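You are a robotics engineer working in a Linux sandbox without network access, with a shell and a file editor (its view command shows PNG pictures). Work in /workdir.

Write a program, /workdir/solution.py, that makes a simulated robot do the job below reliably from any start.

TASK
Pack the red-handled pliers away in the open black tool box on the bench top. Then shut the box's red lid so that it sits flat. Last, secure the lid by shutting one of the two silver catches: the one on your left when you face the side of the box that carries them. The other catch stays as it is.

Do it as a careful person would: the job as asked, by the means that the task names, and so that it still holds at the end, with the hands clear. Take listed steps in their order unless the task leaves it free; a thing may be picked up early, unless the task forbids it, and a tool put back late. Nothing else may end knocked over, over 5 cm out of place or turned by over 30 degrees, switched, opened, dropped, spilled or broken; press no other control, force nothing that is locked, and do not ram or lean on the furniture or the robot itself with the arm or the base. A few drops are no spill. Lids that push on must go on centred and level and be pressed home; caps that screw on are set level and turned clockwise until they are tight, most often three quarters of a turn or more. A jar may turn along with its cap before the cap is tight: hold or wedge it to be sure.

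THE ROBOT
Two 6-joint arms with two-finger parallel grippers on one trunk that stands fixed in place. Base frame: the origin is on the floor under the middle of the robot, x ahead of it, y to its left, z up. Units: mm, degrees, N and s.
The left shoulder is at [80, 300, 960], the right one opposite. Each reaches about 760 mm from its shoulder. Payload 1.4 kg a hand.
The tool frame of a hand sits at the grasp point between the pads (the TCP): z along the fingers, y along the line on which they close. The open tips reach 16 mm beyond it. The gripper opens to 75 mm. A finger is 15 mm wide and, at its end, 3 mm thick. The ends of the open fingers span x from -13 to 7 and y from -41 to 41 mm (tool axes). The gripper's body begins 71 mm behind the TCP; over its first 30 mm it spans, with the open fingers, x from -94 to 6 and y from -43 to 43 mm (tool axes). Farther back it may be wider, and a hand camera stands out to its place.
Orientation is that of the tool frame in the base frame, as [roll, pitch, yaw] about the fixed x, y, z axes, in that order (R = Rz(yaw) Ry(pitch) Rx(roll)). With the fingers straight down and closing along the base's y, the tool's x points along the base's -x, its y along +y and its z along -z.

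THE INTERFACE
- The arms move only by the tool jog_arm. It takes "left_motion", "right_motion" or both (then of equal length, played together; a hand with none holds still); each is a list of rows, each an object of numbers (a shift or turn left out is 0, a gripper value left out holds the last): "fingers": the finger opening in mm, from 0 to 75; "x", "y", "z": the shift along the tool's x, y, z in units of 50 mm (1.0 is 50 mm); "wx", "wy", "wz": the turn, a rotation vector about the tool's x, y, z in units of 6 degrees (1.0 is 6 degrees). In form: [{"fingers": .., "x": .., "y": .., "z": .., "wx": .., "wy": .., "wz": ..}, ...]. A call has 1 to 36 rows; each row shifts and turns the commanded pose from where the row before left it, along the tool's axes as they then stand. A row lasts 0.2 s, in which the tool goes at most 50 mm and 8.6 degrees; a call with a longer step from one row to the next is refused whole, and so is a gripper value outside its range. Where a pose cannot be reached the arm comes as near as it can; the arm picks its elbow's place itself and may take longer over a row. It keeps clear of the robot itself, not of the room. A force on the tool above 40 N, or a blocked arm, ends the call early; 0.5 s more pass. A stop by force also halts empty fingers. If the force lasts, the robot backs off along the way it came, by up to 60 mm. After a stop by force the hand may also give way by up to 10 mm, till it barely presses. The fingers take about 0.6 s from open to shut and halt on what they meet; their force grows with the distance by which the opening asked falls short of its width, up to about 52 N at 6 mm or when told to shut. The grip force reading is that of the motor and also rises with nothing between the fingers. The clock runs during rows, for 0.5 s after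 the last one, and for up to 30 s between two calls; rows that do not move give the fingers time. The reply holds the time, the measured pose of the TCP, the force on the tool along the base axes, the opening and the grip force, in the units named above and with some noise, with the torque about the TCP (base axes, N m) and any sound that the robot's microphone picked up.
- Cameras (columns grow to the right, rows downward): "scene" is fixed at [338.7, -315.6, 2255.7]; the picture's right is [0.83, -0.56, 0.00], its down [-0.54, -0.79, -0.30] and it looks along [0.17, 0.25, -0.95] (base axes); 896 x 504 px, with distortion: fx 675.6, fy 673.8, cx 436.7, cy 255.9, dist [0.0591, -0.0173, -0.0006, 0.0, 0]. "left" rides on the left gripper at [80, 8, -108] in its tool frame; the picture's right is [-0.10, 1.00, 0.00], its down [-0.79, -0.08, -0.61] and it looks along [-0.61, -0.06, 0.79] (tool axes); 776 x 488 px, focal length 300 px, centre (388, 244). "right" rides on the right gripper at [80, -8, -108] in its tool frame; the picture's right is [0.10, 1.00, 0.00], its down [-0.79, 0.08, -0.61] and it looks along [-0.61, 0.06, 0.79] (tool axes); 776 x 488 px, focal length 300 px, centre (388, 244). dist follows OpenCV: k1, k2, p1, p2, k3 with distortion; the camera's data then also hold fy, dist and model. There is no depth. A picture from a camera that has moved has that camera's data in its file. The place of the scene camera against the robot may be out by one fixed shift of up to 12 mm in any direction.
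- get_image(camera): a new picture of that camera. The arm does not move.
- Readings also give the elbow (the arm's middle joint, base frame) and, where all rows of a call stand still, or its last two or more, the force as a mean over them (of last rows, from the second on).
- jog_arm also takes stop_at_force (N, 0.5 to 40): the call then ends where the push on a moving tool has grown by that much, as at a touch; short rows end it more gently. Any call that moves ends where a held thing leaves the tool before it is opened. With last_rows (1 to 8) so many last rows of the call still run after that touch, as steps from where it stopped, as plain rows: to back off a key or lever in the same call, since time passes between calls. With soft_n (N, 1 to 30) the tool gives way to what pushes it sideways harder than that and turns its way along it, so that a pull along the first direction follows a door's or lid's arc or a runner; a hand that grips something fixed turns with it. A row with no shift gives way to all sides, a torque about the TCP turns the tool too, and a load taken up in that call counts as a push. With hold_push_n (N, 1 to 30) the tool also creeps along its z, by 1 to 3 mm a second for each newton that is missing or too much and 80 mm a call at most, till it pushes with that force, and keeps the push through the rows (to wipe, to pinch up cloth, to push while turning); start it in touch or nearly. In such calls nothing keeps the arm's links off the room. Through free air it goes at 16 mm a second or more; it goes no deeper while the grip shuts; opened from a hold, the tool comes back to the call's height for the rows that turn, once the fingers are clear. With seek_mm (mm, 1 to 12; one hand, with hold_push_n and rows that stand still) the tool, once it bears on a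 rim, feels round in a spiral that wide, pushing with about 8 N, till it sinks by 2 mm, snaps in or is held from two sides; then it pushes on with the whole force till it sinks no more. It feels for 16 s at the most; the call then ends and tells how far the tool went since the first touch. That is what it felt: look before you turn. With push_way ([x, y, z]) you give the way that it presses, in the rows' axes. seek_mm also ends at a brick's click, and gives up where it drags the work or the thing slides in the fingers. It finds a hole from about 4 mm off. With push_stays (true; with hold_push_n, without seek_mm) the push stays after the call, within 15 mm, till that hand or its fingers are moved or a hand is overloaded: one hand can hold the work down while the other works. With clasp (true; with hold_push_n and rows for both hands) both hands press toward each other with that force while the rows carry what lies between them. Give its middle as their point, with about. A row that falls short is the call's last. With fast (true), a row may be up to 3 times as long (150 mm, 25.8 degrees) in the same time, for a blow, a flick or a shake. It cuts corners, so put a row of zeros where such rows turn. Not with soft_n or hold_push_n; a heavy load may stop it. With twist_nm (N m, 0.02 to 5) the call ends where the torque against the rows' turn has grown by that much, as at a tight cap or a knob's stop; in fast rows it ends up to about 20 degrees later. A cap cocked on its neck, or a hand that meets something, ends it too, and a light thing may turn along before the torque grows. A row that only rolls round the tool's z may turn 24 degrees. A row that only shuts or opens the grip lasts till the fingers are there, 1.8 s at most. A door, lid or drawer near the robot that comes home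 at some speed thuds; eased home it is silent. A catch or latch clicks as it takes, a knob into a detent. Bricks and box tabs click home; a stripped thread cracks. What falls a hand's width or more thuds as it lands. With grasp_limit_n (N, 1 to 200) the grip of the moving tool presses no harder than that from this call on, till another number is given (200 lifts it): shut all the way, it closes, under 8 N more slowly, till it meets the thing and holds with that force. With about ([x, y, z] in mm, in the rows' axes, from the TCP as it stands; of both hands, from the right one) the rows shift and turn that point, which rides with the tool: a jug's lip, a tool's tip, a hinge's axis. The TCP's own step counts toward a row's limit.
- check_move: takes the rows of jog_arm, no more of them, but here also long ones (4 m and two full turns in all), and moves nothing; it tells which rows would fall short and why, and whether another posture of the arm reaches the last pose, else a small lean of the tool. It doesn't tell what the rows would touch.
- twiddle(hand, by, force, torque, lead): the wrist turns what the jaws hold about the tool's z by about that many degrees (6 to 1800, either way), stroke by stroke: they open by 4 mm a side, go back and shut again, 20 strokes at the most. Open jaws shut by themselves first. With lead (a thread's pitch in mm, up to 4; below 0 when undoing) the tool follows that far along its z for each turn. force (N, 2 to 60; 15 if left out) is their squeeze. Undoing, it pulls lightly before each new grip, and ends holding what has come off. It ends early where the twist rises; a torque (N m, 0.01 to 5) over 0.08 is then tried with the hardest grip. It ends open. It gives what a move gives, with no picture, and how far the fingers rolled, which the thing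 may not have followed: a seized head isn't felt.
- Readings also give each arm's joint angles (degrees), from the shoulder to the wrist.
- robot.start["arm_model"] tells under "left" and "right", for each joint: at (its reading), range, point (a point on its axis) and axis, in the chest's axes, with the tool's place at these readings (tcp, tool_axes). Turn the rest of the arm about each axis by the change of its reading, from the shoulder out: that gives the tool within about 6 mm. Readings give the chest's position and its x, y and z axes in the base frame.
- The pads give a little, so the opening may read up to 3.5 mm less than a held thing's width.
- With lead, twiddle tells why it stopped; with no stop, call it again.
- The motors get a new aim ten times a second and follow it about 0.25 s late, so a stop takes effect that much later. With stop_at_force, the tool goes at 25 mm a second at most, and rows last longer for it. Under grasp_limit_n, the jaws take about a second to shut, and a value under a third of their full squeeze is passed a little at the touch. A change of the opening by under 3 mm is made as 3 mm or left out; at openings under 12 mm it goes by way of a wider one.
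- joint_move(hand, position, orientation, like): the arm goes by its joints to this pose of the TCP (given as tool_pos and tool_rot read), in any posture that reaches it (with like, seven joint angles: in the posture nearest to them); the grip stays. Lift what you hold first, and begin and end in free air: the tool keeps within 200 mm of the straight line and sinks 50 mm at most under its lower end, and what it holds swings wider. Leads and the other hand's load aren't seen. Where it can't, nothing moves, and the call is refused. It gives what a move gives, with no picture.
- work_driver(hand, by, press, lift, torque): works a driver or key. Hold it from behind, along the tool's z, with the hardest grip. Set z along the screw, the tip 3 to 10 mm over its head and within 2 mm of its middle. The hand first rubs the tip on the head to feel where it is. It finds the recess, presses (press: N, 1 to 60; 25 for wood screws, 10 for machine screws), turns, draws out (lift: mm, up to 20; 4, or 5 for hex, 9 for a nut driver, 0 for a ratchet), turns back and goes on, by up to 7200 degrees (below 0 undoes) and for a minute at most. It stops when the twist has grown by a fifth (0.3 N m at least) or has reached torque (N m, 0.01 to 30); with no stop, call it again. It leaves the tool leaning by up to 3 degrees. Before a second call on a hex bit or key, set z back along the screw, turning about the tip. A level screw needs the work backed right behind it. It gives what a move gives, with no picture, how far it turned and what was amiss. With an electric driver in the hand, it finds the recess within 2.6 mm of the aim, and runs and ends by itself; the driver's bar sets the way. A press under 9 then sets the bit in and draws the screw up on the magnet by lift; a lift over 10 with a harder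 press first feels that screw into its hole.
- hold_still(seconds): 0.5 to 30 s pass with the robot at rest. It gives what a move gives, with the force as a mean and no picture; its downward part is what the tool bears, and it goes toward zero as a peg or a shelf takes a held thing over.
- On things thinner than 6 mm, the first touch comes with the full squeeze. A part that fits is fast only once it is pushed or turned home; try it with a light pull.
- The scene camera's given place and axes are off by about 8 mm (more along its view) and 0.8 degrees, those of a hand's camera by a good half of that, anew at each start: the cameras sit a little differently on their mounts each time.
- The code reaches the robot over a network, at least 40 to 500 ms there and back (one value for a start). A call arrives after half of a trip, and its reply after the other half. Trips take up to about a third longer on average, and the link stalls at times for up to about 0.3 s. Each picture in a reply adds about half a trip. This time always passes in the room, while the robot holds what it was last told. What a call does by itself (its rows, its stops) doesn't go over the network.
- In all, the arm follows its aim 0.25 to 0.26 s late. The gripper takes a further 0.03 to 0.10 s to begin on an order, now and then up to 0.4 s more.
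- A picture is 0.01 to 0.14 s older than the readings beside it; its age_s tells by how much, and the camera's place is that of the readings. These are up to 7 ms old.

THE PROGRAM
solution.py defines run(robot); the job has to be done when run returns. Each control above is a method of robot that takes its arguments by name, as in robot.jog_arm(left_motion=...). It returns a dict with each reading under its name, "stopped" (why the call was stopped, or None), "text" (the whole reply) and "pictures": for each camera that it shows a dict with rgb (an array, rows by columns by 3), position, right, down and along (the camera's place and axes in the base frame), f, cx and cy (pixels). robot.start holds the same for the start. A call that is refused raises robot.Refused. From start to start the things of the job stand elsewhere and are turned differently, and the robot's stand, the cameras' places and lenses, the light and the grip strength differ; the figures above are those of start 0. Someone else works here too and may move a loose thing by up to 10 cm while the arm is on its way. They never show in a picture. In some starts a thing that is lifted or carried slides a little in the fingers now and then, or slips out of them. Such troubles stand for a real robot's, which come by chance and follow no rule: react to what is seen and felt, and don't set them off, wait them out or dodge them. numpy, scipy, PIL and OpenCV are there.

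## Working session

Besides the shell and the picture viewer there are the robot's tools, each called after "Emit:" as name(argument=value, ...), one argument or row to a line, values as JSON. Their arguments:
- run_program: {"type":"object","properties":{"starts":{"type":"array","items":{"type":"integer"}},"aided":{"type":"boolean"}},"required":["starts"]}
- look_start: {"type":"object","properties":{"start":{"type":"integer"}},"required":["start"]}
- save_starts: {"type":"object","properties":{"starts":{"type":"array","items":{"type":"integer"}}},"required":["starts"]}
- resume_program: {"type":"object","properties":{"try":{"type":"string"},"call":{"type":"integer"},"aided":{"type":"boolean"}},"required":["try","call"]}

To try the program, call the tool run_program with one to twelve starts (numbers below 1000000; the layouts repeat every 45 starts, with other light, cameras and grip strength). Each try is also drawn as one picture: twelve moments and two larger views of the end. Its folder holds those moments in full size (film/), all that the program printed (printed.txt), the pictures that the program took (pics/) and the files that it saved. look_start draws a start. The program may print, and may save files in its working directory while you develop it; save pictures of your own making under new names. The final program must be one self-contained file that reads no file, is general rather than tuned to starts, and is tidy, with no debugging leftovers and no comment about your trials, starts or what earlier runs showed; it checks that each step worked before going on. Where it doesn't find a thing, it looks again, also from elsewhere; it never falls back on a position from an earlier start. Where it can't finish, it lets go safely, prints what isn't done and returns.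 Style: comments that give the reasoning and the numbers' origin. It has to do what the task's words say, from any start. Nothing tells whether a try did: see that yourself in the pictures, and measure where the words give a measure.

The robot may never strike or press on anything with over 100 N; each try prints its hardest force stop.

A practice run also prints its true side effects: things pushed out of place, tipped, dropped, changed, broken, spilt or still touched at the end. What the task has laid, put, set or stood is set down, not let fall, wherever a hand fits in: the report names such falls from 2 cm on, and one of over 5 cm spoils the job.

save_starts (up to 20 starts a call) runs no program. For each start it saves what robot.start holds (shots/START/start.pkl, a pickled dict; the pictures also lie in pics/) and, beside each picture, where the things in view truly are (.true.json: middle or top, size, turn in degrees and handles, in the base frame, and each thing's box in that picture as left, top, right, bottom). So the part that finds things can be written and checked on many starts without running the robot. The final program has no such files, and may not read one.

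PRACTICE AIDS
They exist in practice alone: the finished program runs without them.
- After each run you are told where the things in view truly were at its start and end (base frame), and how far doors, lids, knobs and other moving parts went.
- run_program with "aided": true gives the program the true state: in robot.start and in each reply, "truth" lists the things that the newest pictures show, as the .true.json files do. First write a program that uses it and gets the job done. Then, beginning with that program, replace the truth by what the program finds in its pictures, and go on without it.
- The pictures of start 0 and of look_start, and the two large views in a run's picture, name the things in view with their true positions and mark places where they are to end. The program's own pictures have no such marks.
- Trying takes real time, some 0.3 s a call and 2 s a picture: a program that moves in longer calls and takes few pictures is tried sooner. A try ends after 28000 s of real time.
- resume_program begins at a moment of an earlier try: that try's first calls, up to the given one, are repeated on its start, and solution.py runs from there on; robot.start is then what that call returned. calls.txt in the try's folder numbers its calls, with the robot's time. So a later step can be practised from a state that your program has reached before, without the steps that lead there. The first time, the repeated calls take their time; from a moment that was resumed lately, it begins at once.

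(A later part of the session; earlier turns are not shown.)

```bash
cd /workdir && cat src/4_sight.py src/5_moves.py
```

```text
# ---------------------------------------------------------------- finding the things

class Sight(Rig):
    """Keeps track of the box and the pliers."""

    def __init__(self, robot):
        super().__init__(robot)
        self.lid, self.box_known = LID_OPEN, False

    @property
    def box(self):
        return box_pose(self.belief.x)

    @property
    def pliers(self):
        return lying(self.belief.x[PLIERS], BENCH + PLIERS_HEIGHT)

    def look(self, camera):
        """Take a picture, and bring the belief up to date by the box's outline in it."""
        view = self.picture(camera)
        tries = [self.match_box(view, self.belief)] if self.box_known else []
        if not tries or (tries[0][0].seen > 60 and tries[0][0].share < 0.55):
            # Not where it was, or not seen yet. A place elsewhere has to fit clearly better.
            tries += [self.match_box(view, self.belief.reset(BOX, place, (25, 25, 7))) for place in self.box_guesses(view)]
        scores = [match.found * (1.3 if self.box_known and i == 0 else 1) for i, (match, _) in enumerate(tries)]
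        view.has_box = False
        if tries:
            match, belief = tries[int(np.argmax(scores))]
            if match.found >= 25 and match.share >= 0.5:
                self.belief, self.box_known, view.has_box = belief, True, True
                view.pose = view.pose_for(belief.x)
        return view

    def match_box(self, view, belief):
        return belief.observe(view, lambda eye: box_outline(eye, self.lid),
                              lambda x: inverse(view.pose_for(x)) @ box_pose(x), (1.0, 0.2), 5)

    def box_guesses(self, view):
        """Places to try, from the large red patches: one of them is the lid."""
        lid_middle = carry(lid_frame(self.lid), [(0, 0, RIM + 35)])[0]
        for patch in red_patches(view)[:2]:
            x, y, _ = np.median(view.on_level(patch, BENCH + lid_middle[2]), 0)
            if len(patch) > 1500 and 400 < x < 1000 and abs(y) < 560:
                for yaw in range(-54, 55, 18):
                    yield (*((x, y) - carry(turn('z', yaw), [lid_middle])[0, :2]), yaw)

    def find_pliers(self, view, inside=False):
        """Search a view for the pliers, lying on the bench or else inside the box."""
        height = BENCH + PLIERS_HEIGHT + inside * BOX_FLOOR
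        screens = body_blocks(self.box) + catch_block(self.box, LEFT_CATCH) + catch_block(self.box, RIGHT_CATCH)
        lid = (self.box @ lid_frame(self.lid), (-212, -125, RIM - 12), (212, 116, LID_TOP + 12))
        for patch in red_patches(view):
            spots = view.on_level(patch, height)
            spots = spots[~behind(view.pose[:3, 3], spots, *lid)]
            if len(spots) < 0.7 * len(patch):
                continue
            x, y, _ = middle = spots.mean(0)
            in_box = block_distance(middle[None], self.box, (-200, -104, 0), (200, 104, RIM))[0] < 0
            if in_box != inside or not (440 < x < 950 and -750 < y < 450):
                continue
            # The patch is one handle or both; its long axis gives the pliers' direction but for its sign.
            axis = np.linalg.eigh(np.cov(spots[:, :2].T))[1][:, 1]
            tries = []
            for yaw in np.degrees(np.arctan2(axis[1], axis[0])) + np.array([0, 180]):
                for aside in (-18, 18):
                    place = lying((x, y, yaw), 0) @ (35, aside, 0, 1)
                    tries.append(self.belief.reset(PLIERS, (*place[:2], yaw), (15, 15, 8)).observe(
                        view, pliers_outline, lambda s: inverse(view.pose_for(s)) @ lying(s[PLIERS], height),
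                        (1.0, 0.5), 3, screens))
            match, belief = max(tries, key=lambda pair: pair[0].found)
            if match.found >= 35 and match.share > 0.6:
                self.belief = belief
                return True
        return False


# ---------------------------------------------------------------- moving about

def pointing(place, heading, tilt, roll=0.0):
    """A tool pose whose fingers lean from straight down toward a heading."""
    return shift(*np.moveaxis(place, -1, 0)) @ turn('z', heading) @ turn('y', -np.asarray(tilt)) @ DOWN @ turn('z', roll)


def resting(hand):
    """Drawn back from the bench, out of the other arm's way and the scene camera's."""
    return pointing(np.array([270, 340.0 * SIDE[hand], 1010]), 10 * SIDE[hand], 10)


class Mover(Sight):
    """Plans and drives collision-free moves."""

    def __init__(self, robot):
        super().__init__(robot)
        self.load = {hand: None for hand in SIDE}   # the pliers' pose in the tool's frame, while it holds them
        self.catch = CATCH_OPEN

    def box_blocks(self):
        return (body_blocks(self.box) + lid_block(self.box, self.lid) + lid_fittings(self.box, self.lid)
                + catch_block(self.box, LEFT_CATCH, self.catch) + catch_block(self.box, RIGHT_CATCH))

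    def obstacles(self, hand):
        """All that a hand passes at a distance: flat things on the bench count as a 20 mm layer."""
        return (bench_block(20) + room_blocks(self.box) + self.box_blocks()
                + arm_blocks(OTHER[hand], self.angles(OTHER[hand])))

    def balls(self, hand, q):
        centres, radii = arm_balls(hand, q, self.opening(hand))
        if self.load[hand] is None:
            return centres, radii
        held = carry(tool_pose(hand, q) @ self.load[hand], PLIERS_BALLS[:, :3])
        return np.concatenate([centres, held], -2), np.r_[radii, PLIERS_BALLS[:, 3]]

    def route(self, hand, goal, blocks):
        """A path of joint angles: straight, or bent as little as keeps 35 mm clear (less near its ends)."""
        start, t = self.angles(hand), np.linspace(0, 1, 21)[:, None]

        def path(bends):
            return start + t * (goal - start) + 3 * t * (1 - t) * ((1 - t) * bends[..., None, :6] + t * bends[..., None, 6:])

        def room(bends):
            q = path(bends)
            return least(clearance(self.balls(hand, q), blocks), 35 + joint_room(q))

        bends = np.zeros(12)
        straight = room(bends)
        wanted = least(35, straight[0] - 2 + 120 * t[:, 0], straight[-1] - 2 + 120 * t[::-1, 0])
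        if (straight < wanted).any():
            reach = np.tile([50, 70, 70, 70, 50, 50], 2)
            bends, _ = maximise(lambda b: np.minimum((room(b) - wanted).min(-1), 0) - 0.06 * length(b), -reach, reach, 120, 12)
            if (room(bends) < np.minimum(wanted - 2, 15)).any():
                raise Trouble('the %s arm has no clear way' % hand)
        return path(bends)

    def travel(self, hand, tool, pace=35, blocks=None):
        """Through free air to a pose."""
        path = self.route(hand, joints(hand, tool)[0], blocks or self.obstacles(hand))
        self.bias[hand] = np.zeros(6)
        return self.follow(hand, path[1:], pace)

    def park(self, hand):
        if length(self.tool(hand)[:3, 3] - resting(hand)[:3, 3]) > 40:
            self.travel(hand, resting(hand))

    def view_from(self, hand, target, eye, roll=0.0):
        """Look at a point from as near to eye as is safe, so that it shows above the fingers in the picture."""
        blocks = self.obstacles(hand)

        def score(q):
            camera = tool_pose(hand, q) @ self.mount[hand]
            sight = unit(carry(inverse(camera), [target])[..., 0, :])
            room = clearance(self.balls(hand, q), blocks)
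            return (4 * np.minimum(room - 50, 0) - length(camera[..., :3, 3] - eye)
                    - 400 * length(sight - unit(np.array([0, -0.36, 1]))) - 0.5 * np.abs(q[..., 5] - roll))

        q, _ = maximise(score, (-60, -30, 35, -70, 25, -100), (75, 90, 150, 75, 155, 100), 150)
        self.travel(hand, tool_pose(hand, q))
        return self.look(hand)

    def find_box(self):
        self.look('scene')
        for hand in SIDE:       # straight up and back is free, wherever the box is
            self.line(hand, shift(x=-20, z=110) @ self.tool(hand), 25)
        for _ in range(3):
            if self.look('scene').has_box:
                return
            for hand in SIDE:
                self.line(hand, resting(hand), 25)
                if self.look(hand).has_box:
                    return
        raise Trouble('the tool box was not found')

    def calibrate(self, hand):
        """Views of the box from several sides, with the wrist turned differently, give the joints' offsets."""
        self.grip(hand, OPEN)
        middle, side = carry(self.box, [(-40, 40, 110)])[0], SIDE[hand]
        eyes = [(340, 260 * side, 1200), (400, middle[1] + 80 * side, 1260), (480, middle[1] + 400 * side, 1180)]
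        before, views = self.belief, []
        for round_ in range(3):
            views += [self.view_from(hand, middle, np.add(eye, (-40 * round_, 0, 40 * round_)), roll * (-1) ** round_)
                      for eye, roll in zip(eyes, (0, 40, -40))]
            # Go through them again, the clearest first, so that no doubtful one misleads the rest.
            self.belief = before
            mounted, left = self.learn_mount(hand, views), list(views)
            while left:
                tries = [self.match_box(view, self.belief) + (view,) for view in left]
                match, belief, view = max(tries, key=lambda t: t[0].found * t[0].share ** 3)
                if match.found < 40 or match.share < 0.6:
                    break
                self.belief = belief
                left.remove(view)
            if len(views) - len(left) >= 3 and (mounted or round_ == 2):
                return
        raise Trouble("the %s hand's camera does not find the tool box" % hand)
```

```bash
cd /workdir && cat src/7_lid.py dev/x6.py dev/hooks.py dev/x7.py build.sh show.sh
```

```text
# ---------------------------------------------------------------- the lid and the catch

def lid_grip(box, plan, angle):
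    """The tool astride the lid's near end: one pad on its top, one under its rim, the tips 20 mm in.

    The carry bar would be out of reach when the box is turned to the right."""
    y, first, last = np.moveaxis(plan, -1, 0)
    swing = last + (first - last) * angle / LID_OPEN
    return (box @ lid_frame(angle) @ shift(-196, y, (RIM + LID_TOP) / 2)
            @ turn('z', swing) @ turn('y', 90) @ turn('z', 90))


def plan_lid(box, start, others):
    def score(plan):
        rooms = []
        for angle, back in [(start, 55), (0, 55)] + [(angle, 0) for angle in np.linspace(start, 0, 6)]:
            q, room = joints('left', lid_grip(box, plan, angle) @ shift(z=-back))
            balls = arm_balls('left', q, OPEN)
            rooms += [room, clearance(balls, others), clearance(balls, lid_block(box, angle) + body_blocks(box), BEYOND_FINGERS)]
        return np.minimum(least(*rooms), 35) - 0.1 * np.abs(plan[:, 1:]).sum(1) - 0.05 * np.abs(plan[:, 0] + 40)

    return maximise(score, (-65, -40, -40), (-10, 40, 40), 150)


def catch_touch(box, plan, angle, depth=0.0, radius=46.0):
    """The tool with its shut fingertips on the catch's outer face, while that stands at this angle."""
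    heading, tilt, roll, last_heading, last_tilt = np.moveaxis(plan, -1, 0)
    share = np.clip(angle / CATCH_OPEN, 0, 1)
    place = carry(catch_frame(LEFT_CATCH, angle), [(0, depth - 15 - TIP_RADIUS, radius)])[0]
    return box @ pointing(place, last_heading + share * (heading - last_heading), last_tilt + share * (tilt - last_tilt), roll) @ inverse(TIP)


def plan_catch(box, others):
    def score(plan):
        rooms = []
        for angle, depth, back in [(90, -20, 60), (90, -20, 0), (60, 0, 0), (30, 0, 0), (0, 0, 0), (0, 0, 50)]:
            q, room = joints('right', catch_touch(box, plan, angle, depth) @ shift(z=-back))
            balls = arm_balls('right', q, 0)
            rooms += [room, 10 + clearance(balls, others), 10 + 2 * clearance(balls, catch_block(box, LEFT_CATCH, angle), BEYOND_TIPS)]
        straight = catch_touch(box, plan, 0)[:, :3, 2] @ box[:3, 1]
        return np.minimum(least(*rooms), 30) + 60 * straight

    return maximise(score, (50, 50, -180, 30, 50), (100, 95, 180, 100, 95), 150)


def plan_rest(hand, box, low, high, force, others):
    """A pose with the shut fingertips on top of the box, somewhere between two of its points,
    and the fingers as nearly along the force as there is room for."""
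    def pose(plan):
        return box @ pointing(plan[..., :3], *np.moveaxis(plan[..., 3:], -1, 0)) @ shift(z=-16)

    def score(plan):
        rooms = []
        for back in (0, 45):
            q, room = joints(hand, pose(plan) @ shift(z=-back))
            balls = arm_balls(hand, q, 0)
            rooms += [room - 5, clearance(balls, others, BEYOND_FINGERS), 20 + 2 * clearance(balls, others, BEYOND_TIPS)]
        return np.minimum(least(*rooms), 30) + 40 * pose(plan)[:, :3, 2] @ unit(force) - 0.05 * length(plan[:, :3] - np.add(low, high) / 2)

    plan, value = maximise(score, (*low, -120, 0, -180), (*high, 120, 65, 180), 200)
    return pose(plan), plan, value
def run(robot):
    m=Mover(robot);m.find_box()
    for h in ('right','left'):
        m.calibrate(h)
        if h=='right': m.park(h)
    h,g='left','right';o=bench_block(20)+room_blocks(m.box)
    p,v=plan_lid(m.box,105,o+catch_block(m.box,LEFT_CATCH));dbg('lid plan',p,v)
    m.travel(h,lid_grip(m.box,p,105)@shift(z=-55));m.look(h)
    T=lid_grip(m.box,p,105)@shift(z=-35);m.line(h,T);m.settle(h,T)
    T=lid_grip(m.box,p,105);m.line(h,T)
    m.grip(h,0,10)
    m.follow(h,joints(h,lid_grip(m.box,p,np.linspace(105,12,19)))[0],12);m.lid=10
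    la=sum([arm_blocks(h,joints(h,lid_grip(m.box,p,a)@shift(z=-k))[0]) for a,k in ((0,0),(0,45),(10,0))],[])
    ob=o+body_blocks(m.box)+lid_block(m.box,0)+lid_fittings(m.box,0)
    F=np.array([0,0,-8.]);T,r,u=plan_rest(g,m.box,(-112,-138,79),(-112,-138,79),F,ob+la+lid_block(m.box,10)+lid_fittings(m.box,10));dbg('steady',r,u)
    m.grip(g,0);B=m.box;m.travel(g,T@shift(z=-45));m.look(g);T=m.box@inverse(B)@T
    m.line(g,T@shift(z=-15));m.settle(g,T@shift(z=-15));m.line(g,T,6);m.follow(g,[joints(g,T)[0]],10,F);snap(m,g)
    m.follow(h,joints(h,lid_grip(m.box,p,np.linspace(12,3,5)))[0],3);m.grip(h,60);snap(m,h)
    m.line(h,lid_grip(m.box,p,3)@shift(z=-55),6);snap(m,g)
    if m.grip(h,0)>5: dbg('DRAGGED');snap(m,h);return
    m.lid=0;m.line(g,T@shift(z=-45));m.park(g)
    m.view_from(h,carry(m.box,[(-120,0,120)])[0],carry(m.box,[(-400,250,300)])[0]);snap(m)
    o=bench_block(20)+room_blocks(m.box)+body_blocks(m.box)+lid_block(m.box,0)
    F=m.box[:3,:3]@(0,-10,-27.);T,r,u=plan_rest(h,m.box,(-160,-40,178),(-100,20,178),F,o+lid_fittings(m.box,0));dbg('hold',r,u)
    m.travel(h,T@shift(z=-45));m.line(h,T,6);m.follow(h,[joints(h,T)[0]],10,.15*F);snap(m,h)
    c,w=plan_catch(m.box,o+catch_block(m.box,RIGHT_CATCH)+arm_blocks(h,m.angles(h)));dbg('catch plan',c,w)
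    m.travel(g,catch_touch(m.box,c,90,-20)@shift(z=-60));m.look(g)
    T=catch_touch(m.box,c,90,-20);m.line(g,T)
    m.follow(g,[joints(g,catch_touch(m.box,c,b))[0] for b in np.linspace(90,4,13)],8);m.catch=0
    T=catch_touch(m.box,c,4,-14,60);m.line(g,catch_touch(m.box,c,4,-14));m.line(g,T);m.settle(g,T,1.5)
    m.line(g,catch_touch(m.box,c,4,-2,60),5);snap(m,g);keep(m)
    press(m)
def press(m):
    g,h='right','left';q={a:m.angles(a) for a in SIDE};y=m.box[:3,1];F=m.box[:3,:3]@(0,-10,-27.)
    def rep(a,f):
        l=m.reading;dbg(f'  PUSH {a} {f} t={l["clock"]}',*[(carry(inverse(m.box)@m.tool(a),[(0,0,16)])[0],np.array(l[a+'_wrist_force'])@m.box[:3,:3]) for a in (g,h)])
    rep(g,0)
    for f in (5,10,14,18,22,26,30):
        ok=m.lean(h,q[h],F*min(1,(f+6)/28));rep(h,f)
        ok=ok and m.lean(g,q[g],f*y);rep(g,f);snap(m,g)
        if not ok: break
    if ok: m.lean(g,q[g],y);rep(g,1)
    m.line(g,m.tool(g)@shift(z=-50));m.lean(h,q[h],F*.05);rep(h,1);m.line(h,m.tool(h)@shift(z=-50));snap(m,g,'scene')


# ======== DEV ONLY
import threading as _th,os as _os,pickle as _pk,time as _time
_t=_th.Timer(1500,lambda:(print('WATCHDOG',flush=True),_os._exit(3)));_t.daemon=True;_t.start()
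np.set_printoptions(precision=1,suppress=True,linewidth=220)
def dbg(*a):
    with open('dbg.txt','a') as f: print(*a,file=f)
def _extra(l): return [x for x in l['text'].split('\n') if x and not x.startswith(('clock','left_','right_','chest','left joints','right joints','stopped'))]
class _Count:
    def __init__(s,r): s._r=r;s.start=r.start;s.n=0;s.truth=r.start.get('truth');s.np=0
    def __getattr__(s,k):
        f=getattr(s._r,k)
        def g(**kw):
            s.n+=1;r=f(**kw)
            if 'truth' in r and r['truth']: s.truth=r['truth']
            return r
        return g
_ri=Rig.__init__
def _init(s,robot): _ri(s,_Count(robot))
Rig.__init__=_init
_jog=Rig.jog
def jog(s,hand,rows,**o):
    ok=_jog(s,hand,rows,**o);l=s.reading
    if not ok or _extra(l): dbg(f"   #{s.robot.n} {hand} STOP/TEXT",l['stopped'],_extra(l))
    return ok
Rig.jog=jog
_fol=Rig.follow
def follow(s,hand,path,pace=30,push=None,**o):
    ok=_fol(s,hand,path,pace,push,**o);l=s.reading;T=tool_pose(hand,path[-1])
    dbg(f"   #{s.robot.n} t={l['clock']:.0f} {hand[0]} to",T[:3,3],'err',s.tool(hand)[:3,3]-T[:3,3],'dq',s.angles(hand)-path[-1],'F',l[hand+'_wrist_force'],'w',l[hand+'_width'],'' if push is None else ('push',np.round(np.reshape(push,(-1,3))[-1]).tolist()))
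    return ok
Rig.follow=follow
_gr=Rig.grip
def grip(s,hand,*a,**o):
    w=_gr(s,hand,*a,**o);dbg(f"   #{s.robot.n} grip {hand}",a,o,'->',w,s.reading[hand+'_grip_force']);return w
Rig.grip=grip
def _overlay(view,match):
    im=(255*(np.clip(view.rgb[...,::-1],0,255)/255.)**.75).astype(np.uint8);hid=view.hidden>0;im[hid]=im[hid]*.8+(40,0,0)
    if match is not None:
        P,o,k=match.visible()
        if len(P):
            u=view.pixels(carry(match.place(match.d),P));n=unit(view.pixels(carry(match.place(match.d),P+o))-u);off,st=match.edges(u,n,k,2)
            for a,b,c in zip(u,off,st): cv2.circle(im,tuple((a*16).astype(int).tolist()),20,(0,255,0) if abs(b)<1.6 and c>.15 else (255,0,255) if c>.15 else (0,255,255),-1,cv2.LINE_AA,4)
    return im
_ms=[]
_ob=Belief.observe
def observe(s,*a,**k):
    m,b=_ob(s,*a,**k);_ms.append((m,b));return m,b
Belief.observe=observe
def _taken(s):
    t=[m for m,b in _ms if b is s.belief];return t[0] if t else (max([m for m,b in _ms],key=lambda m:m.found) if _ms else None)
_lk=Sight.look
def look(s,camera,*a,**k):
    _ms.clear();T0=s.tool(camera) if camera in SIDE else np.eye(4);B0=s.box
    v=_lk(s,camera,*a,**k);m=_taken(s);T1=s.tool(camera) if camera in SIDE else np.eye(4)
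    dbg(f" #{s.robot.n} look {camera}",v.has_box,m and (int(m.found),m.seen,m.d),'tries',len(_ms),'box',s.belief.x[BOX],'tcp-in-box moved',(inverse(s.box)@T1)[:3,3]-(inverse(B0)@T0)[:3,3],s.belief.x[OFFSETS[camera]] if camera in SIDE else '')
    cv2.imwrite(f'v{s.robot.n:03d}_{camera}.jpg',_overlay(v,m));return v
Sight.look=look
_fp=Sight.find_pliers
def find_pliers(s,view,*a,**k):
    _ms.clear();ok=_fp(s,view,*a,**k);m=_taken(s)
    dbg(f" #{s.robot.n} pliers",ok,m and (int(m.found),m.seen),s.belief.x[PLIERS],[(t['centre'],t['yaw']) for t in (s.robot.truth or []) if t['name']=='pliers'])
    cv2.imwrite(f'v{s.robot.n:03d}_pliers.jpg',_overlay(view,m));return ok
Sight.find_pliers=find_pliers
_lm=Rig.learn_mount
def learn_mount(s,hand,views):
    _ms.clear();ok=_lm(s,hand,views);m=_taken(s);dbg(' mount',hand,ok,int(m.found),m.seen,s.belief.x[MOUNT[hand]]);return ok
Rig.learn_mount=learn_mount
def snap(s,*cams):
    for c in cams:
        r=s.robot.get_image(camera=c);cv2.imwrite(f'v{s.robot.n:03d}_snap_{c}.jpg',r['pictures'][c]['rgb'][...,::-1])
    dbg(f' #{s.robot.n} truth',*[f"{t['name'][-5:]}={t['now']}" if 'now' in t else f"{t['name'][-6:]}@{[round(v) for v in t['centre']]}/{t.get('yaw')}/{t.get('tilt')}" for t in (s.robot.truth or []) if 'centre' in t and 'right' not in t['name'] and ('box' in t['name'] or 'pliers' in t['name'])])
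_st=Rig.settle
def settle(s,hand,tool,*a):
    n=s.robot.n;_st(s,hand,tool,*a);dbg(f'   #{s.robot.n} settle {s.robot.n-n}x err',s.tool(hand)[:3,3]-tool[:3,3])
Rig.settle=settle
def keep(s,**extra):
    d={k:v for k,v in s.__dict__.items() if k not in('robot','belief')};d['reading']={k:v for k,v in s.reading.items() if k!='pictures'}
    _pk.dump((d,s.belief.x,s.belief.covariance,extra),open(f'state_{s.robot.n}.pkl','wb'));dbg('  KEPT',s.robot.n)
def resume(cls,robot):
    import base64
    d,x,c,extra=_pk.loads(base64.b64decode(_STATE));s=cls.__new__(cls);s.__dict__.update(d);s.belief=Belief(x,c);s.robot=_Count(robot);return s,extra
def run(robot):
    m,_=resume(Mover,robot);g,h='right','left';rest=dict(m.command);keys=('x','y','z','wx','wy','wz')
    def rep(f):
        l=m.reading;dbg(f'  PUSH {f} t={l["clock"]}',*[(carry(inverse(m.box)@m.tool(a),[(0,0,16)])[0],np.array(l[a+'_wrist_force'])@m.box[:3,:3]) for a in (g,h)],'dq',m.read_angles(h)-q0,l['stopped'],_extra(l))
    q0=m.read_angles(h);line=unit(m.tool(h)[:3,3]-m.tool(g)[:3,3])
    def squeeze(f):
        mo={}
        for a in SIDE:
            goal=rest[a]+give(a,rest[a],-SIDE[a]*f*line);A=tool_pose(a,m.command[a]);step=difference(A,tool_pose(a,goal));al=line@A[:3,:3]
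            step[:3]-=al*(step[:3]@al);m.command[a]=goal
            mo[a+'_motion']=[dict(zip(keys,(step/(50,50,50,6,6,6)/12).tolist()))]*12+[{}]*8
        m.reading=m.robot.jog_arm(**mo,hold_push_n=f,clasp=True);rep(f);snap(m,h)
        return not m.reading['stopped']
    rep(0)
    for f in (6,10,14,18,22,26,30,20,10,1,1):
        if not squeeze(f): break
    mo={a+'_motion':[dict(zip(keys,(SIDE[a]*line@tool_pose(a,m.command[a])[:3,:3]/8).tolist()))]*5 for a in SIDE}
    m.reading=m.robot.jog_arm(**mo);rep(-1);snap(m,'scene')
#!/bin/bash
# ./build.sh -> final solution.py ; ./build.sh dev [script] [state.pkl] -> with dev hooks
cd /workdir
cat src/*.py > solution.py
if [ "$1" = dev ]; then cat dev/hooks.py $2 >> solution.py; fi
if [ -n "$3" ]; then echo "_STATE='$(base64 -w0 $3)'" >> solution.py; fi
python3 -m py_compile solution.py && rm -rf __pycache__ && wc -l solution.py
#!/bin/bash
# show.sh run from-pattern [width]
f=/workdir/runs/$1/dbg.txt; n=$(grep -n -m1 "$2" $f | cut -d: -f1)
tail -n +${n:-1} $f | sed -e 's/, None, None//g' -e "s/('ight catch[^)]*),*//" -e 's/dq \[[^]]*\]//' -e 's/array//g' -e 's/  */ /g' -e 's/\.0\([],)]\)/\1/g' -e 's/tcp-in-box //' | cut -c1-${3:-150}
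```

```bash
cd /workdir; cat dev/base.py dev/sim.py; ls dev runs
```

```text
import glob,os,pickle,json,time,sys
for _f in sorted(glob.glob('/workdir/src/*.py')): exec(compile(open(_f).read(),_f,'exec'))
np.set_printoptions(precision=1,suppress=True,linewidth=200)
def truebox(things):
    lid=[x for x in things if x['name']=='tool box lid'][0]
    ax=-np.array(lid['axis']); yaw=np.degrees(np.arctan2(ax[1],ax[0]))
    cs=[x for x in things if x['name']=='tool box left catch']
    if cs:
        d=np.array(lid['pivot'])-cs[0]['pivot'];y2=np.degrees(np.arctan2(d[1],d[0])-np.arctan2(214,112));yaw=(yaw+y2)/2
    p=np.array(lid['pivot'])-carry(turn('z',yaw),[(0,106,123)])[0];return np.r_[p[:2],yaw]
def truepliers(things):
    T=[x for x in things if x['name']=='pliers']
    return np.r_[T[0]['centre'][:2],T[0]['yaw']] if T else None
def things(s): return json.load(open(f'/workdir/shots/{s}/pics/000_scene.true.json'))['things']
def wrap(d): d=np.array(d,float);d[2]=(d[2]+180)%360-180;return d
class Fake:
    def __init__(s,n):
        s.start=pickle.load(open(f'/workdir/shots/{n}/start.pkl','rb'));s.start['truth']=things(n);s.start.setdefault('stopped',None);s.start.setdefault('text','');s.n=0
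    def __getattr__(s,k):
        def f(**kw):
            s.n+=1;return s.start
        return f
def overlay(view,match,sc=1):
    im=cv2.resize((255*(view.rgb[...,::-1]/255.)**.75).astype(np.uint8),None,fx=sc,fy=sc,interpolation=cv2.INTER_CUBIC)
    hid=cv2.resize(view.hidden,None,fx=sc,fy=sc,interpolation=cv2.INTER_NEAREST)>0;im[hid]=im[hid]*.7+(60,0,0)
    P,o,k=match.visible()
    if len(P):
        u=view.pixels(carry(match.place(match.d),P));n=unit(view.pixels(carry(match.place(match.d),P+o))-u);off,st=match.edges(u,n,k,2)
        for a,b,c in zip(u,off,st): cv2.circle(im,tuple((((a+.5)*sc-.5)*16).astype(int).tolist()),20,(0,255,0) if abs(b)<1.6 and c>.15 else (255,0,255) if c>.15 else (0,255,255),-1,cv2.LINE_AA,4)
    return im
# kinematic dry run of solution.py: rows move an ideal arm; pictures are the start's
import sys,os,pickle,json,time,numpy as np
os.makedirs('/tmp/dry',exist_ok=True);os.chdir('/tmp/dry');open('dbg.txt','w')
exec(open('/workdir/solution.py').read())
class Dry:
    Refused=RuntimeError
    def __init__(s,n):
        s.start=pickle.load(open(f'/workdir/shots/{n}/start.pkl','rb'));s.start['truth']=json.load(open(f'/workdir/shots/{n}/pics/000_scene.true.json'))['things'];s.r=dict(s.start,stopped=None,text='');s.n=0
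    def T(s,h):
        T=shift(*s.r[h+'_tool_pos']);T[:3,:3]=Rotation.from_euler('xyz',s.r[h+'_tool_rot'],degrees=True).as_matrix();return T
    def jog_arm(s,**k):
        s.n+=1;assert s.n<3000
        for h in SIDE:
            T=s.T(h);rows=k.get(h+'_motion',[]);assert len(rows)<=36
            for r in rows:
                d=np.array([r.get(a,0) for a in('x','y','z','wx','wy','wz')])*(50,50,50,6,6,6);assert length(d[:3])<=50 and length(d[3:])<=8.6,d
                T=T@displacement(d);s.r[h+'_width']=r.get('fingers',s.r[h+'_width'])
            s.r[h+'_tool_pos']=T[:3,3].tolist();s.r[h+'_tool_rot']=Rotation.from_matrix(T[:3,:3]).as_euler('xyz',degrees=True).tolist();s.r['clock']+=.2*len(rows)
        return dict(s.r)
    def hold_still(s,**k): return dict(s.r)
    def get_image(s,camera):
        s.n+=1;assert s.n<3000;p=dict(s.start['pictures'][camera])
        if camera in SIDE:
            T0=shift(*s.start[camera+'_tool_pos']);T0[:3,:3]=Rotation.from_euler('xyz',s.start[camera+'_tool_rot'],degrees=True).as_matrix()
            C=s.T(camera)@inverse(T0)@given_pose(p);p.update(position=C[:3,3],right=C[:3,0],down=C[:3,1],along=C[:3,2],rgb=0*p['rgb']+100)
        return dict(pictures={camera:p},stopped=None,text='')
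Mover.calibrate=lambda s,h:None
for n in sys.argv[1:]:
    t=time.time();run(Dry(int(n)));print(n,'dry ok',round(time.time()-t,1))
dev:
C.pkl
V.pkl
base.py
coll.py
dog.py
e1.py
e2.py
e3.py
explib.py
fake.py
fit.pkl
hooks.py
k0.py
kin.py
mont.py
sim.py
t1.py
t10.py
t11.py
t12.py
t13.py
t14.py
t15.py
t16.py
t17.py
t18.py
t19.py
t2.py
t20.py
t21.py
t22.py
t23.py
t24.py
t25.py
t26.py
t3.py
t4.py
t5.py
t6.py
t7.py
t8.py
t9.py
vis.py
viz.py
x1.py
x2.py
x3.py
x4.py
x5.py
x6.py
x7.py

runs:
003_start0
004_start0
005_start11
005_start4
005_start5
006_start11
006_start4
006_start5
007_start15
007_start3
007_start4
008_start12
008_start9
009_start12
009_start9
010_start9
011_start9
012_start9
013_start12
014_start12
014_start18
014_start20
015_start12
015_start18
016_start18
017_start12
017_start18
```

```bash
cd /workdir && ./show.sh 017_start18 "hold" 230; echo; ./show.sh 017_start12 "hold" 230
```

```text
hold [-125.7 -4.4 178. -21.2 33.2 -143.3] 63.774129327521216
 #44 t=131 l to [ 538.8 157.7 1085. ] err [3.1 0.4 2.1] F [2.3, 0.8, 2.1] w 0.0 
 #45 t=134 l to [ 554. 138.3 1047.4] err [1.3 2.1 5.3] F [2.3, 1.1, 4.5] w 0.0 
 #46 t=136 l to [ 554. 138.3 1047.4] err [1.2 1.4 3.6] F [-4.6, 2.5, 3.6] w 0.0 ('push', [-1, -1, -4])
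 #47 truth pliers@[685, -256, 868]/-80.0/1 x lid=-0.0 catch=90.0 ol box@[680, 67, 921]/-31.0/0
catch plan [ 50. 83.4 -62.1 90. 90. ] 89.99794865093278
 #48 t=144 r to [428.1 -27.4 915.1] err [-0.9 -0.6 0.3] F [0.1, -1, 2.3] w 0.0 
 #49 look right True (47, 58, ([ 0.4, -0.5, 1.1, 0.3, 0.3, 0. ])) tries 1 box [669.7 70.7 -30.7] moved [-0.6 2.2 -1.9] [ 0.1 0.3 0.2 3.3 -0.4 1.3]
 #50 t=148 r to [484.4 -8. 908.3] err [-0.2 1.3 0.6] F [-2.7, -2.7, 2.3] w 0.0 
 #51 t=153 r to [500.5 6. 991.5] err [-0.7 -2.3 -7.5] F [-5.5, -2.4, -0.3] w 0.0 
 #52 t=155 r to [493.3 -6. 990.6] err [-0.9 -0.3 -3.1] F [3, 2.7, -1.6] w 0.0 
 #53 t=157 r to [ 492.8 -6.9 1004.5] err [ 1. 0.1 -5.2] F [-0.4, 0.1, -2] w 0.0 
 #57 settle 4x err [0.7 0.1 3.3]
 #58 t=167 r to [ 499. 3.4 1005.4] err [ 1. -2.4 3.6] F [-4.7, -4.3, 0.5] w 0.0 
 #59 truth pliers@[685, -256, 868]/-80.0/1 x lid=-0.0 catch=3.2 ol box@[680, 67, 921]/-31.0/0
 KEPT 59
 PUSH right 0 t=167.0 (([-109.8, -130.7, 153.1]), ([-1.8, -6.1, 0.5])) (([-125.2, -2.3, 181.6]), ([-4.8, -0. , 3.2]))
 #60 t=170 l to [ 555.3 139.6 1051. ] err [-2. -0.1 -3.6] F [0.7, 5.5, 13.8] w 0.0 ('push', [-2, -3, -11])
 PUSH left 5 t=170.4 (([-109.7, -130.6, 153.1]), ([-2.5, -5.1, -0.6])) (([-126.7, -3.4, 178.2]), ([-2.2, 5.1, 13.8]))
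 #61 t=172 r to [ 500. 1. 1009.] err [-0.3 1.8 0.7] F [-4.8, -6.8, -1.6] w 0.0 ('push', [3, 4, 0])
 PUSH right 5 t=172.5 (([-110.9, -129.2, 153.8]), ([-0.7, -8.3, -1.6])) (([-126.8, -3.3, 178.1]), ([-1.5, 4.3, 13.4]))
 #62 truth pliers@[685, -256, 868]/-80.0/1 x lid=-0.0 catch=2.8 ol box@[680, 67, 921]/-31.0/0
 #63 t=176 l to [ 555.3 139.6 1051. ] err [-3.5 -0.3 -6.5] F [2.3, 5.9, 16.4] w 0.0 ('push', [-3, -5, -15])
 PUSH left 10 t=175.6 (([-110.9, -129.2, 153.8]), ([ 0. , -8.2, -0.1])) (([-127.7, -4.2, 175.3]), ([-1. , 6.2, 16.4]))
 #64 t=178 r to [ 500. 1. 1009.] err [-1. 2.9 1.1] F [-4.3, -8.2, -2] w 0.0 ('push', [5, 9, 0])
 PUSH right 10 t=177.5 (([-112.1, -128.7, 154.2]), ([ 0.5, -9.2, -2. ])) (([-127.7, -4.2, 175.3]), ([-1.6, 6.2, 17.1]))
 #65 truth pliers@[685, -256, 868]/-80.0/1 x lid=-0.0 catch=2.6 ol box@[680, 67, 921]/-31.0/0
 #66 left STOP/TEXT stopped in row 5 (left hand): the arm was blocked (hand on something outside); the commanded pose is now the measured one ['stops so far: 1']
 #66 t=181 l to [ 555.3 139.6 1051. ] err [ 1.5 -3.7 3.2] F [0.9, 0.8, 2.1] w 0.0 ('push', [-4, -6, -19])
 PUSH left 14 t=181.0 (([-108.7, -130.4, 153.2]), ([ 0.4, -1.7, -0.6])) (([-120.7, -4.4, 185.6]), ([0.4, 1.1, 2.1]))
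 PUSH right 14 t=181.0 (([-108.7, -130.4, 153.2]), ([ 0.4, -1.7, -0.6])) (([-120.7, -4.4, 185.6]), ([0.4, 1.1, 2.1]))
 #67 truth pliers@[685, -256, 868]/-80.0/1 x lid=-0.0 catch=3.5 ol box@[680, 67, 921]/-31.0/0
 #68 right STOP/TEXT None ['stops so far: 1']
 #68 t=185 r to [ 473.4 -41. 1008.9] err [-2.2 3.3 -2.6] F [1.9, 1.9, -1.9] w 0.0 
 #69 left STOP/TEXT None ['stops so far: 1']
 #69 t=187 l to [ 555.3 139.6 1051. ] err [-1.7 -1. -0.6] F [-2.9, 0.8, 1.7] w 0.0 ('push', [-0, -0, -1])
 PUSH left 1 t=186.9 (([-114.8, -178.7, 150.3]), ([ 1.5, 3.5, -1.2])) (([-125.4, -3.9, 181.5]), ([-2.9, -0.8, 1.7]))
 #70 left STOP/TEXT None ['stops so far: 1']
 #70 t=190 l to [ 533.9 160.6 1090.7] err [-14.3 -0. -28.3] F [0.8, -0.5, -1.1] w 0.0 
 #72 truth pliers@[685, -256, 868]/-80.0/1 x lid=-0.0 catch=3.6 ol box@[680, 67, 921]/-31.0/0

hold [-130.4 -9.4 178. -54.9 33.9 67.2] 67.4378790585084
 #52 t=134 l to [ 533.2 171.8 1084.6] err [1.3 0.4 3.1] F [-5.9, 0.8, -2.6] w 0.0 
 #53 t=137 l to [ 548.1 151.6 1047.3] err [2. 1. 6.3] F [1.7, 0.1, 3.6] w 0.0 
 #54 t=140 l to [ 548.1 151.6 1047.3] err [ 1.6 -0. 5.1] F [-0.4, 1.7, 7] w 0.0 ('push', [0, -1, -4])
 #55 truth pliers@[640, -130, 868]/-17.0/1 x lid=-0.0 catch=90.0 ol box@[673, 147, 921]/0.0/0
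catch plan [77.5 72.6 69.5 85.4 88.7] 84.49356435177711
 #56 t=144 r to [562.6 -66.1 928.3] err [-0.4 -1.4 0.1] F [-6, -1, 0.5] w 0.0 
 #57 look right True (62, 88, ([-0.8, 1. , -0.5, -0.1, -0.3, 0.2])) tries 1 box [683.5 157.2 1.5] moved [ 1.4 -1.4 0.4] [ 1.4 0.1 -0.1 -1.4 2. 1.4]
 #58 t=148 r to [573.5 -10. 910.3] err [-2. -1.1 2.9] F [-5.9, -1.6, 0.9] w 0.0 
 #59 t=152 r to [574.3 12.2 991.9] err [ 1.3 -3.7 1.8] F [-3.9, -2.6, -0.6] w 0.0 
 #60 t=154 r to [574.6 -1.8 990.9] err [-1. 1.6 -5.5] F [5.5, 2.1, -0.6] w 0.0 
 #61 t=156 r to [ 574.7 -2.7 1004.9] err [-0.8 0.6 -8.6] F [0.4, 0.4, -2] w 0.0 
 #63 settle 2x err [-0.9 0.8 -0.3]
 #64 t=162 r to [ 574.4 9.2 1005.7] err [ 0.2 -1.5 7. ] F [-4.5, -2.2, 0.3] w 0.0 
 #65 truth pliers@[640, -130, 868]/-17.0/1 x lid=-0.0 catch=7.7 ol box@[673, 147, 921]/0.0/0
 KEPT 65
 PUSH right 0 t=161.5 (([-111.4, -130.7, 156.1]), ([-4.6, -2.1, 0.3])) (([-128.5, -9.5, 183.2]), ([0. , 1.5, 6.4]))
 #66 t=164 l to [ 549.7 151.5 1052.4] err [-1.7 -1.1 -2.3] F [1.1, 4.1, 14] w 0.0 ('push', [0, -4, -11])
 PUSH left 5 t=164.2 (([-111.4, -130.6, 156.1]), ([-4.2, -1.8, 0.6])) (([-130.1, -10.6, 180.9]), ([ 1.2, 4.1, 14. ]))
 #67 t=166 r to [ 574.6 7.7 1012.7] err [-1.8 7.2 1.1] F [7.1, -4.6, 1.1] w 0.0 ('push', [-0, 5, 0])
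 PUSH right 5 t=166.1 (([-113. , -123.4, 157.4]), ([ 7. , -4.8, 1.1])) (([-130.1, -10.4, 180.8]), ([ 0.6, 3.8, 13.8]))
 #68 truth pliers@[640, -130, 868]/-17.0/1 x lid=-0.0 catch=2.7 ol box@[673, 147, 921]/0.0/0
 #69 t=169 l to [ 549.7 151.5 1052.4] err [-3.1 -1.8 -4.6] F [-0.8, 5.5, 16.1] w 0.0 ('push', [0, -6, -15])
 PUSH left 10 t=168.7 (([-113. , -123.3, 157.4]), ([ 5.4, -6. , 0.2])) (([-131.4, -11.3, 178.7]), ([-0.7, 5.5, 16.1]))
 #70 right STOP/TEXT None ['heard: click']
 #70 t=170 r to [ 574.6 7.7 1012.7] err [-3.1 11.9 2.3] F [3, -12.2, -0.1] w 0.0 ('push', [-0, 10, 0])
 PUSH right 10 t=170.5 (([-114. , -118.7, 158.5]), ([ 2.7, -12.3, -0.1])) (([-131.4, -11.2, 178.6]), ([-0.9, 7.2, 16.4]))
 #71 truth pliers@[640, -130, 868]/-17.0/1 x lid=-0.0 catch=-0.0 ol box@[673, 147, 921]/0.0/0
 #72 t=173 l to [ 549.7 151.5 1052.4] err [-4.1 -2.1 -8.3] F [-0.1, 6.7, 19.8] w 0.0 ('push', [0, -7, -19])
 PUSH left 14 t=172.9 (([-114. , -118.7, 158.5]), ([ 5. , -11.1, 0.6])) (([-132.4, -11.6, 175.1]), ([ 0.1, 6.7, 19.8]))
 #73 t=175 r to [ 574.6 7.7 1012.7] err [-4.1 13.5 2.5] F [6.2, -16, 0.5] w 0.0 ('push', [-0, 14, 0])
 PUSH right 14 t=174.8 (([-114.8, -117.1, 158.8]), ([ 5.8, -16.2, 0.5])) (([-132.4, -11.4, 175. ]), ([-0.8, 7.3, 19.7]))
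 #74 truth pliers@[640, -130, 868]/-17.0/1 x lid=-0.0 catch=-0.0 ol box@[673, 147, 921]/0.0/0
 #75 left STOP/TEXT stopped in row 5 (left hand): the arm was blocked (hand on something outside); the commanded pose is now the measured one ['stops so far: 1']
 #75 t=178 l to [ 549.7 151.5 1052.4] err [ 5.4 -1.8 2.6] F [-1.1, 0.1, 2.4] w 0.0 ('push', [0, -9, -23])
 PUSH left 18 t=177.6 (([-113.9, -121.6, 157.9]), ([ 1.8, -0.5, -0.3])) (([-122. , -11.4, 186.3]), ([-1.1, 0.1, 2.4]))
 PUSH right 18 t=177.6 (([-113.9, -121.6, 157.9]), ([ 1.8, -0.5, -0.3])) (([-122. , -11.4, 186.3]), ([-1.1, 0.1, 2.4]))
 #76 truth pliers@[640, -130, 868]/-17.0/1 x lid=-0.0 catch=-0.0 ol box@[673, 148, 921]/0.0/0
 #77 right STOP/TEXT None ['stops so far: 1']
 #77 t=181 r to [ 567.7 -33.1 1015.8] err [-1.4 5.2 -5.7] F [7.5, 1.7, -1.8] w 0.0 
 #78 left STOP/TEXT None ['stops so far: 1']
 #78 t=183 l to [ 549.7 151.5 1052.4] err [ 2.6 -2.6 -0. ] F [4.1, 0.7, 8.6] w 0.0 ('push', [0, -0, -1])
 PUSH left 1 t=182.7 (([-120.4, -166.2, 154. ]), ([ 6.8, 0.6, -0.9])) (([-125.4, -12.4, 183.6]), ([4.1, 0.6, 8.6]))
 #79 left STOP/TEXT None ['stops so far: 1']
 #79 t=186 l to [ 533.2 172.3 1092.2] err [-14.3 -4. -31.1] F [0.3, -1, -1.2] w 0.0 
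 #81 truth pliers@[640, -130, 868]/-17.0/1 x lid=-0.0 catch=0.0 ol box@[673, 148, 921]/0.0/0
```

View /workdir/start0/pics/000_scene.png

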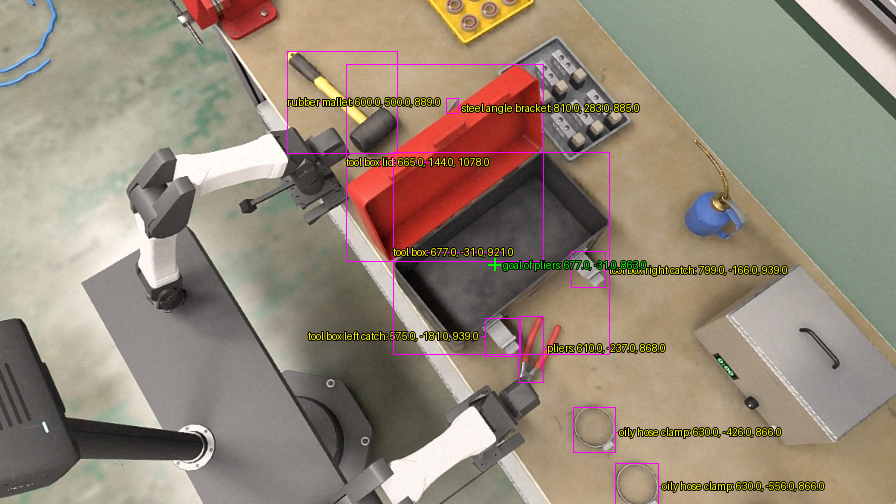

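```bash
cd /workdir && grep -n "PUSH\|STOP" runs/013_start12/dbg.txt | cut -c1-260; cat dev/x3.py | tail -25; cat runs/013_start12/calls.txt | tail -30 | cut -c1-260
```

```text
37:   #33 left STOP/TEXT None ['heard: thud']
63:PUSH
72:   #62 right STOP/TEXT None ['heard: click']
    for h in ('right','left'):
        m.calibrate(h)
        if h=='right': m.park(h)
    h='left';o=bench_block(20)+room_blocks(m.box)+body_blocks(m.box)
    p,v=plan_lid(m.box,h,105,o);dbg('lid plan',p,v)
    m.grip(h,BAR_OPENING)
    m.travel(h,bar_grip(m.box,p,105)@shift(z=-60));m.look(h)
    T=bar_grip(m.box,p,105)@shift(z=3);m.line(h,T);m.settle(h,T)
    m.grip(h,0,25)
    m.follow(h,joints(h,bar_grip(m.box,p,np.linspace(105,-5,23)))[0],6)
    m.lid=0;m.grip(h,0);m.look('scene');snap(m)
    g='right';qh=m.angles(h)
    c,w=plan_catch(m.box,g,o+lid_block(m.box,0)+catch_block(m.box,RIGHT_CATCH)+arm_blocks(h,m.angles(h)));dbg('catch plan',c,w)
    m.grip(g,0)
    m.travel(g,catch_touch(m.box,c,90,-20)@shift(z=-60));m.look(g)
    T=catch_touch(m.box,c,90,-20);m.line(g,T);snap(m,g)
    m.follow(g,[joints(g,catch_touch(m.box,c,b))[0] for b in np.linspace(90,0,13)],6);snap(m,g)
    y=m.box[:3,1];q=joints(g,catch_touch(m.box,c,0))[0]
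    for f in (5,10,15,20,25,30,35):
        m.follow(h,[qh],10,push=-.5*f*y+(0,0,-.7*f))
        m.follow(g,[q],6,push=f*y);snap(m,g)
    for f in (20,10,0):
        m.follow(g,[q],10,push=f*y);m.follow(h,[qh],10,push=-.5*f*y+(0,0,-.7*f))
    m.line(g,catch_touch(m.box,c,0)@shift(z=-50));snap(m,g,'scene')
    m.grip(h,BAR_OPENING);m.line(h,m.tool(h)@shift(z=-60));m.catch=0;m.park(h);m.park(g);m.look('scene');snap(m)
39 105.0 s jog_arm
40 109.8 s jog_arm
41 111.9 s jog_arm
42 112.2 s get_image
43 115.3 s jog_arm
44 120.4 s jog_arm
45 120.7 s get_image
46 123.8 s jog_arm
47 124.1 s get_image
48 126.9 s jog_arm
49 127.3 s get_image
50 130.1 s jog_arm
51 130.4 s get_image
52 135.5 s jog_arm
53 135.8 s get_image
54 141.0 s jog_arm
55 141.3 s get_image
56 144.3 s jog_arm
57 147.3 s jog_arm
58 150.6 s jog_arm
59 150.9 s get_image
60 154.3 s jog_arm
61 154.7 s get_image
62 158.1 s jog_arm
63 158.4 s get_image
64 161.9 s jog_arm
65 162.2 s get_image
66 164.0 s jog_arm
67 164.4 s get_image
68 164.9 s get_image
```

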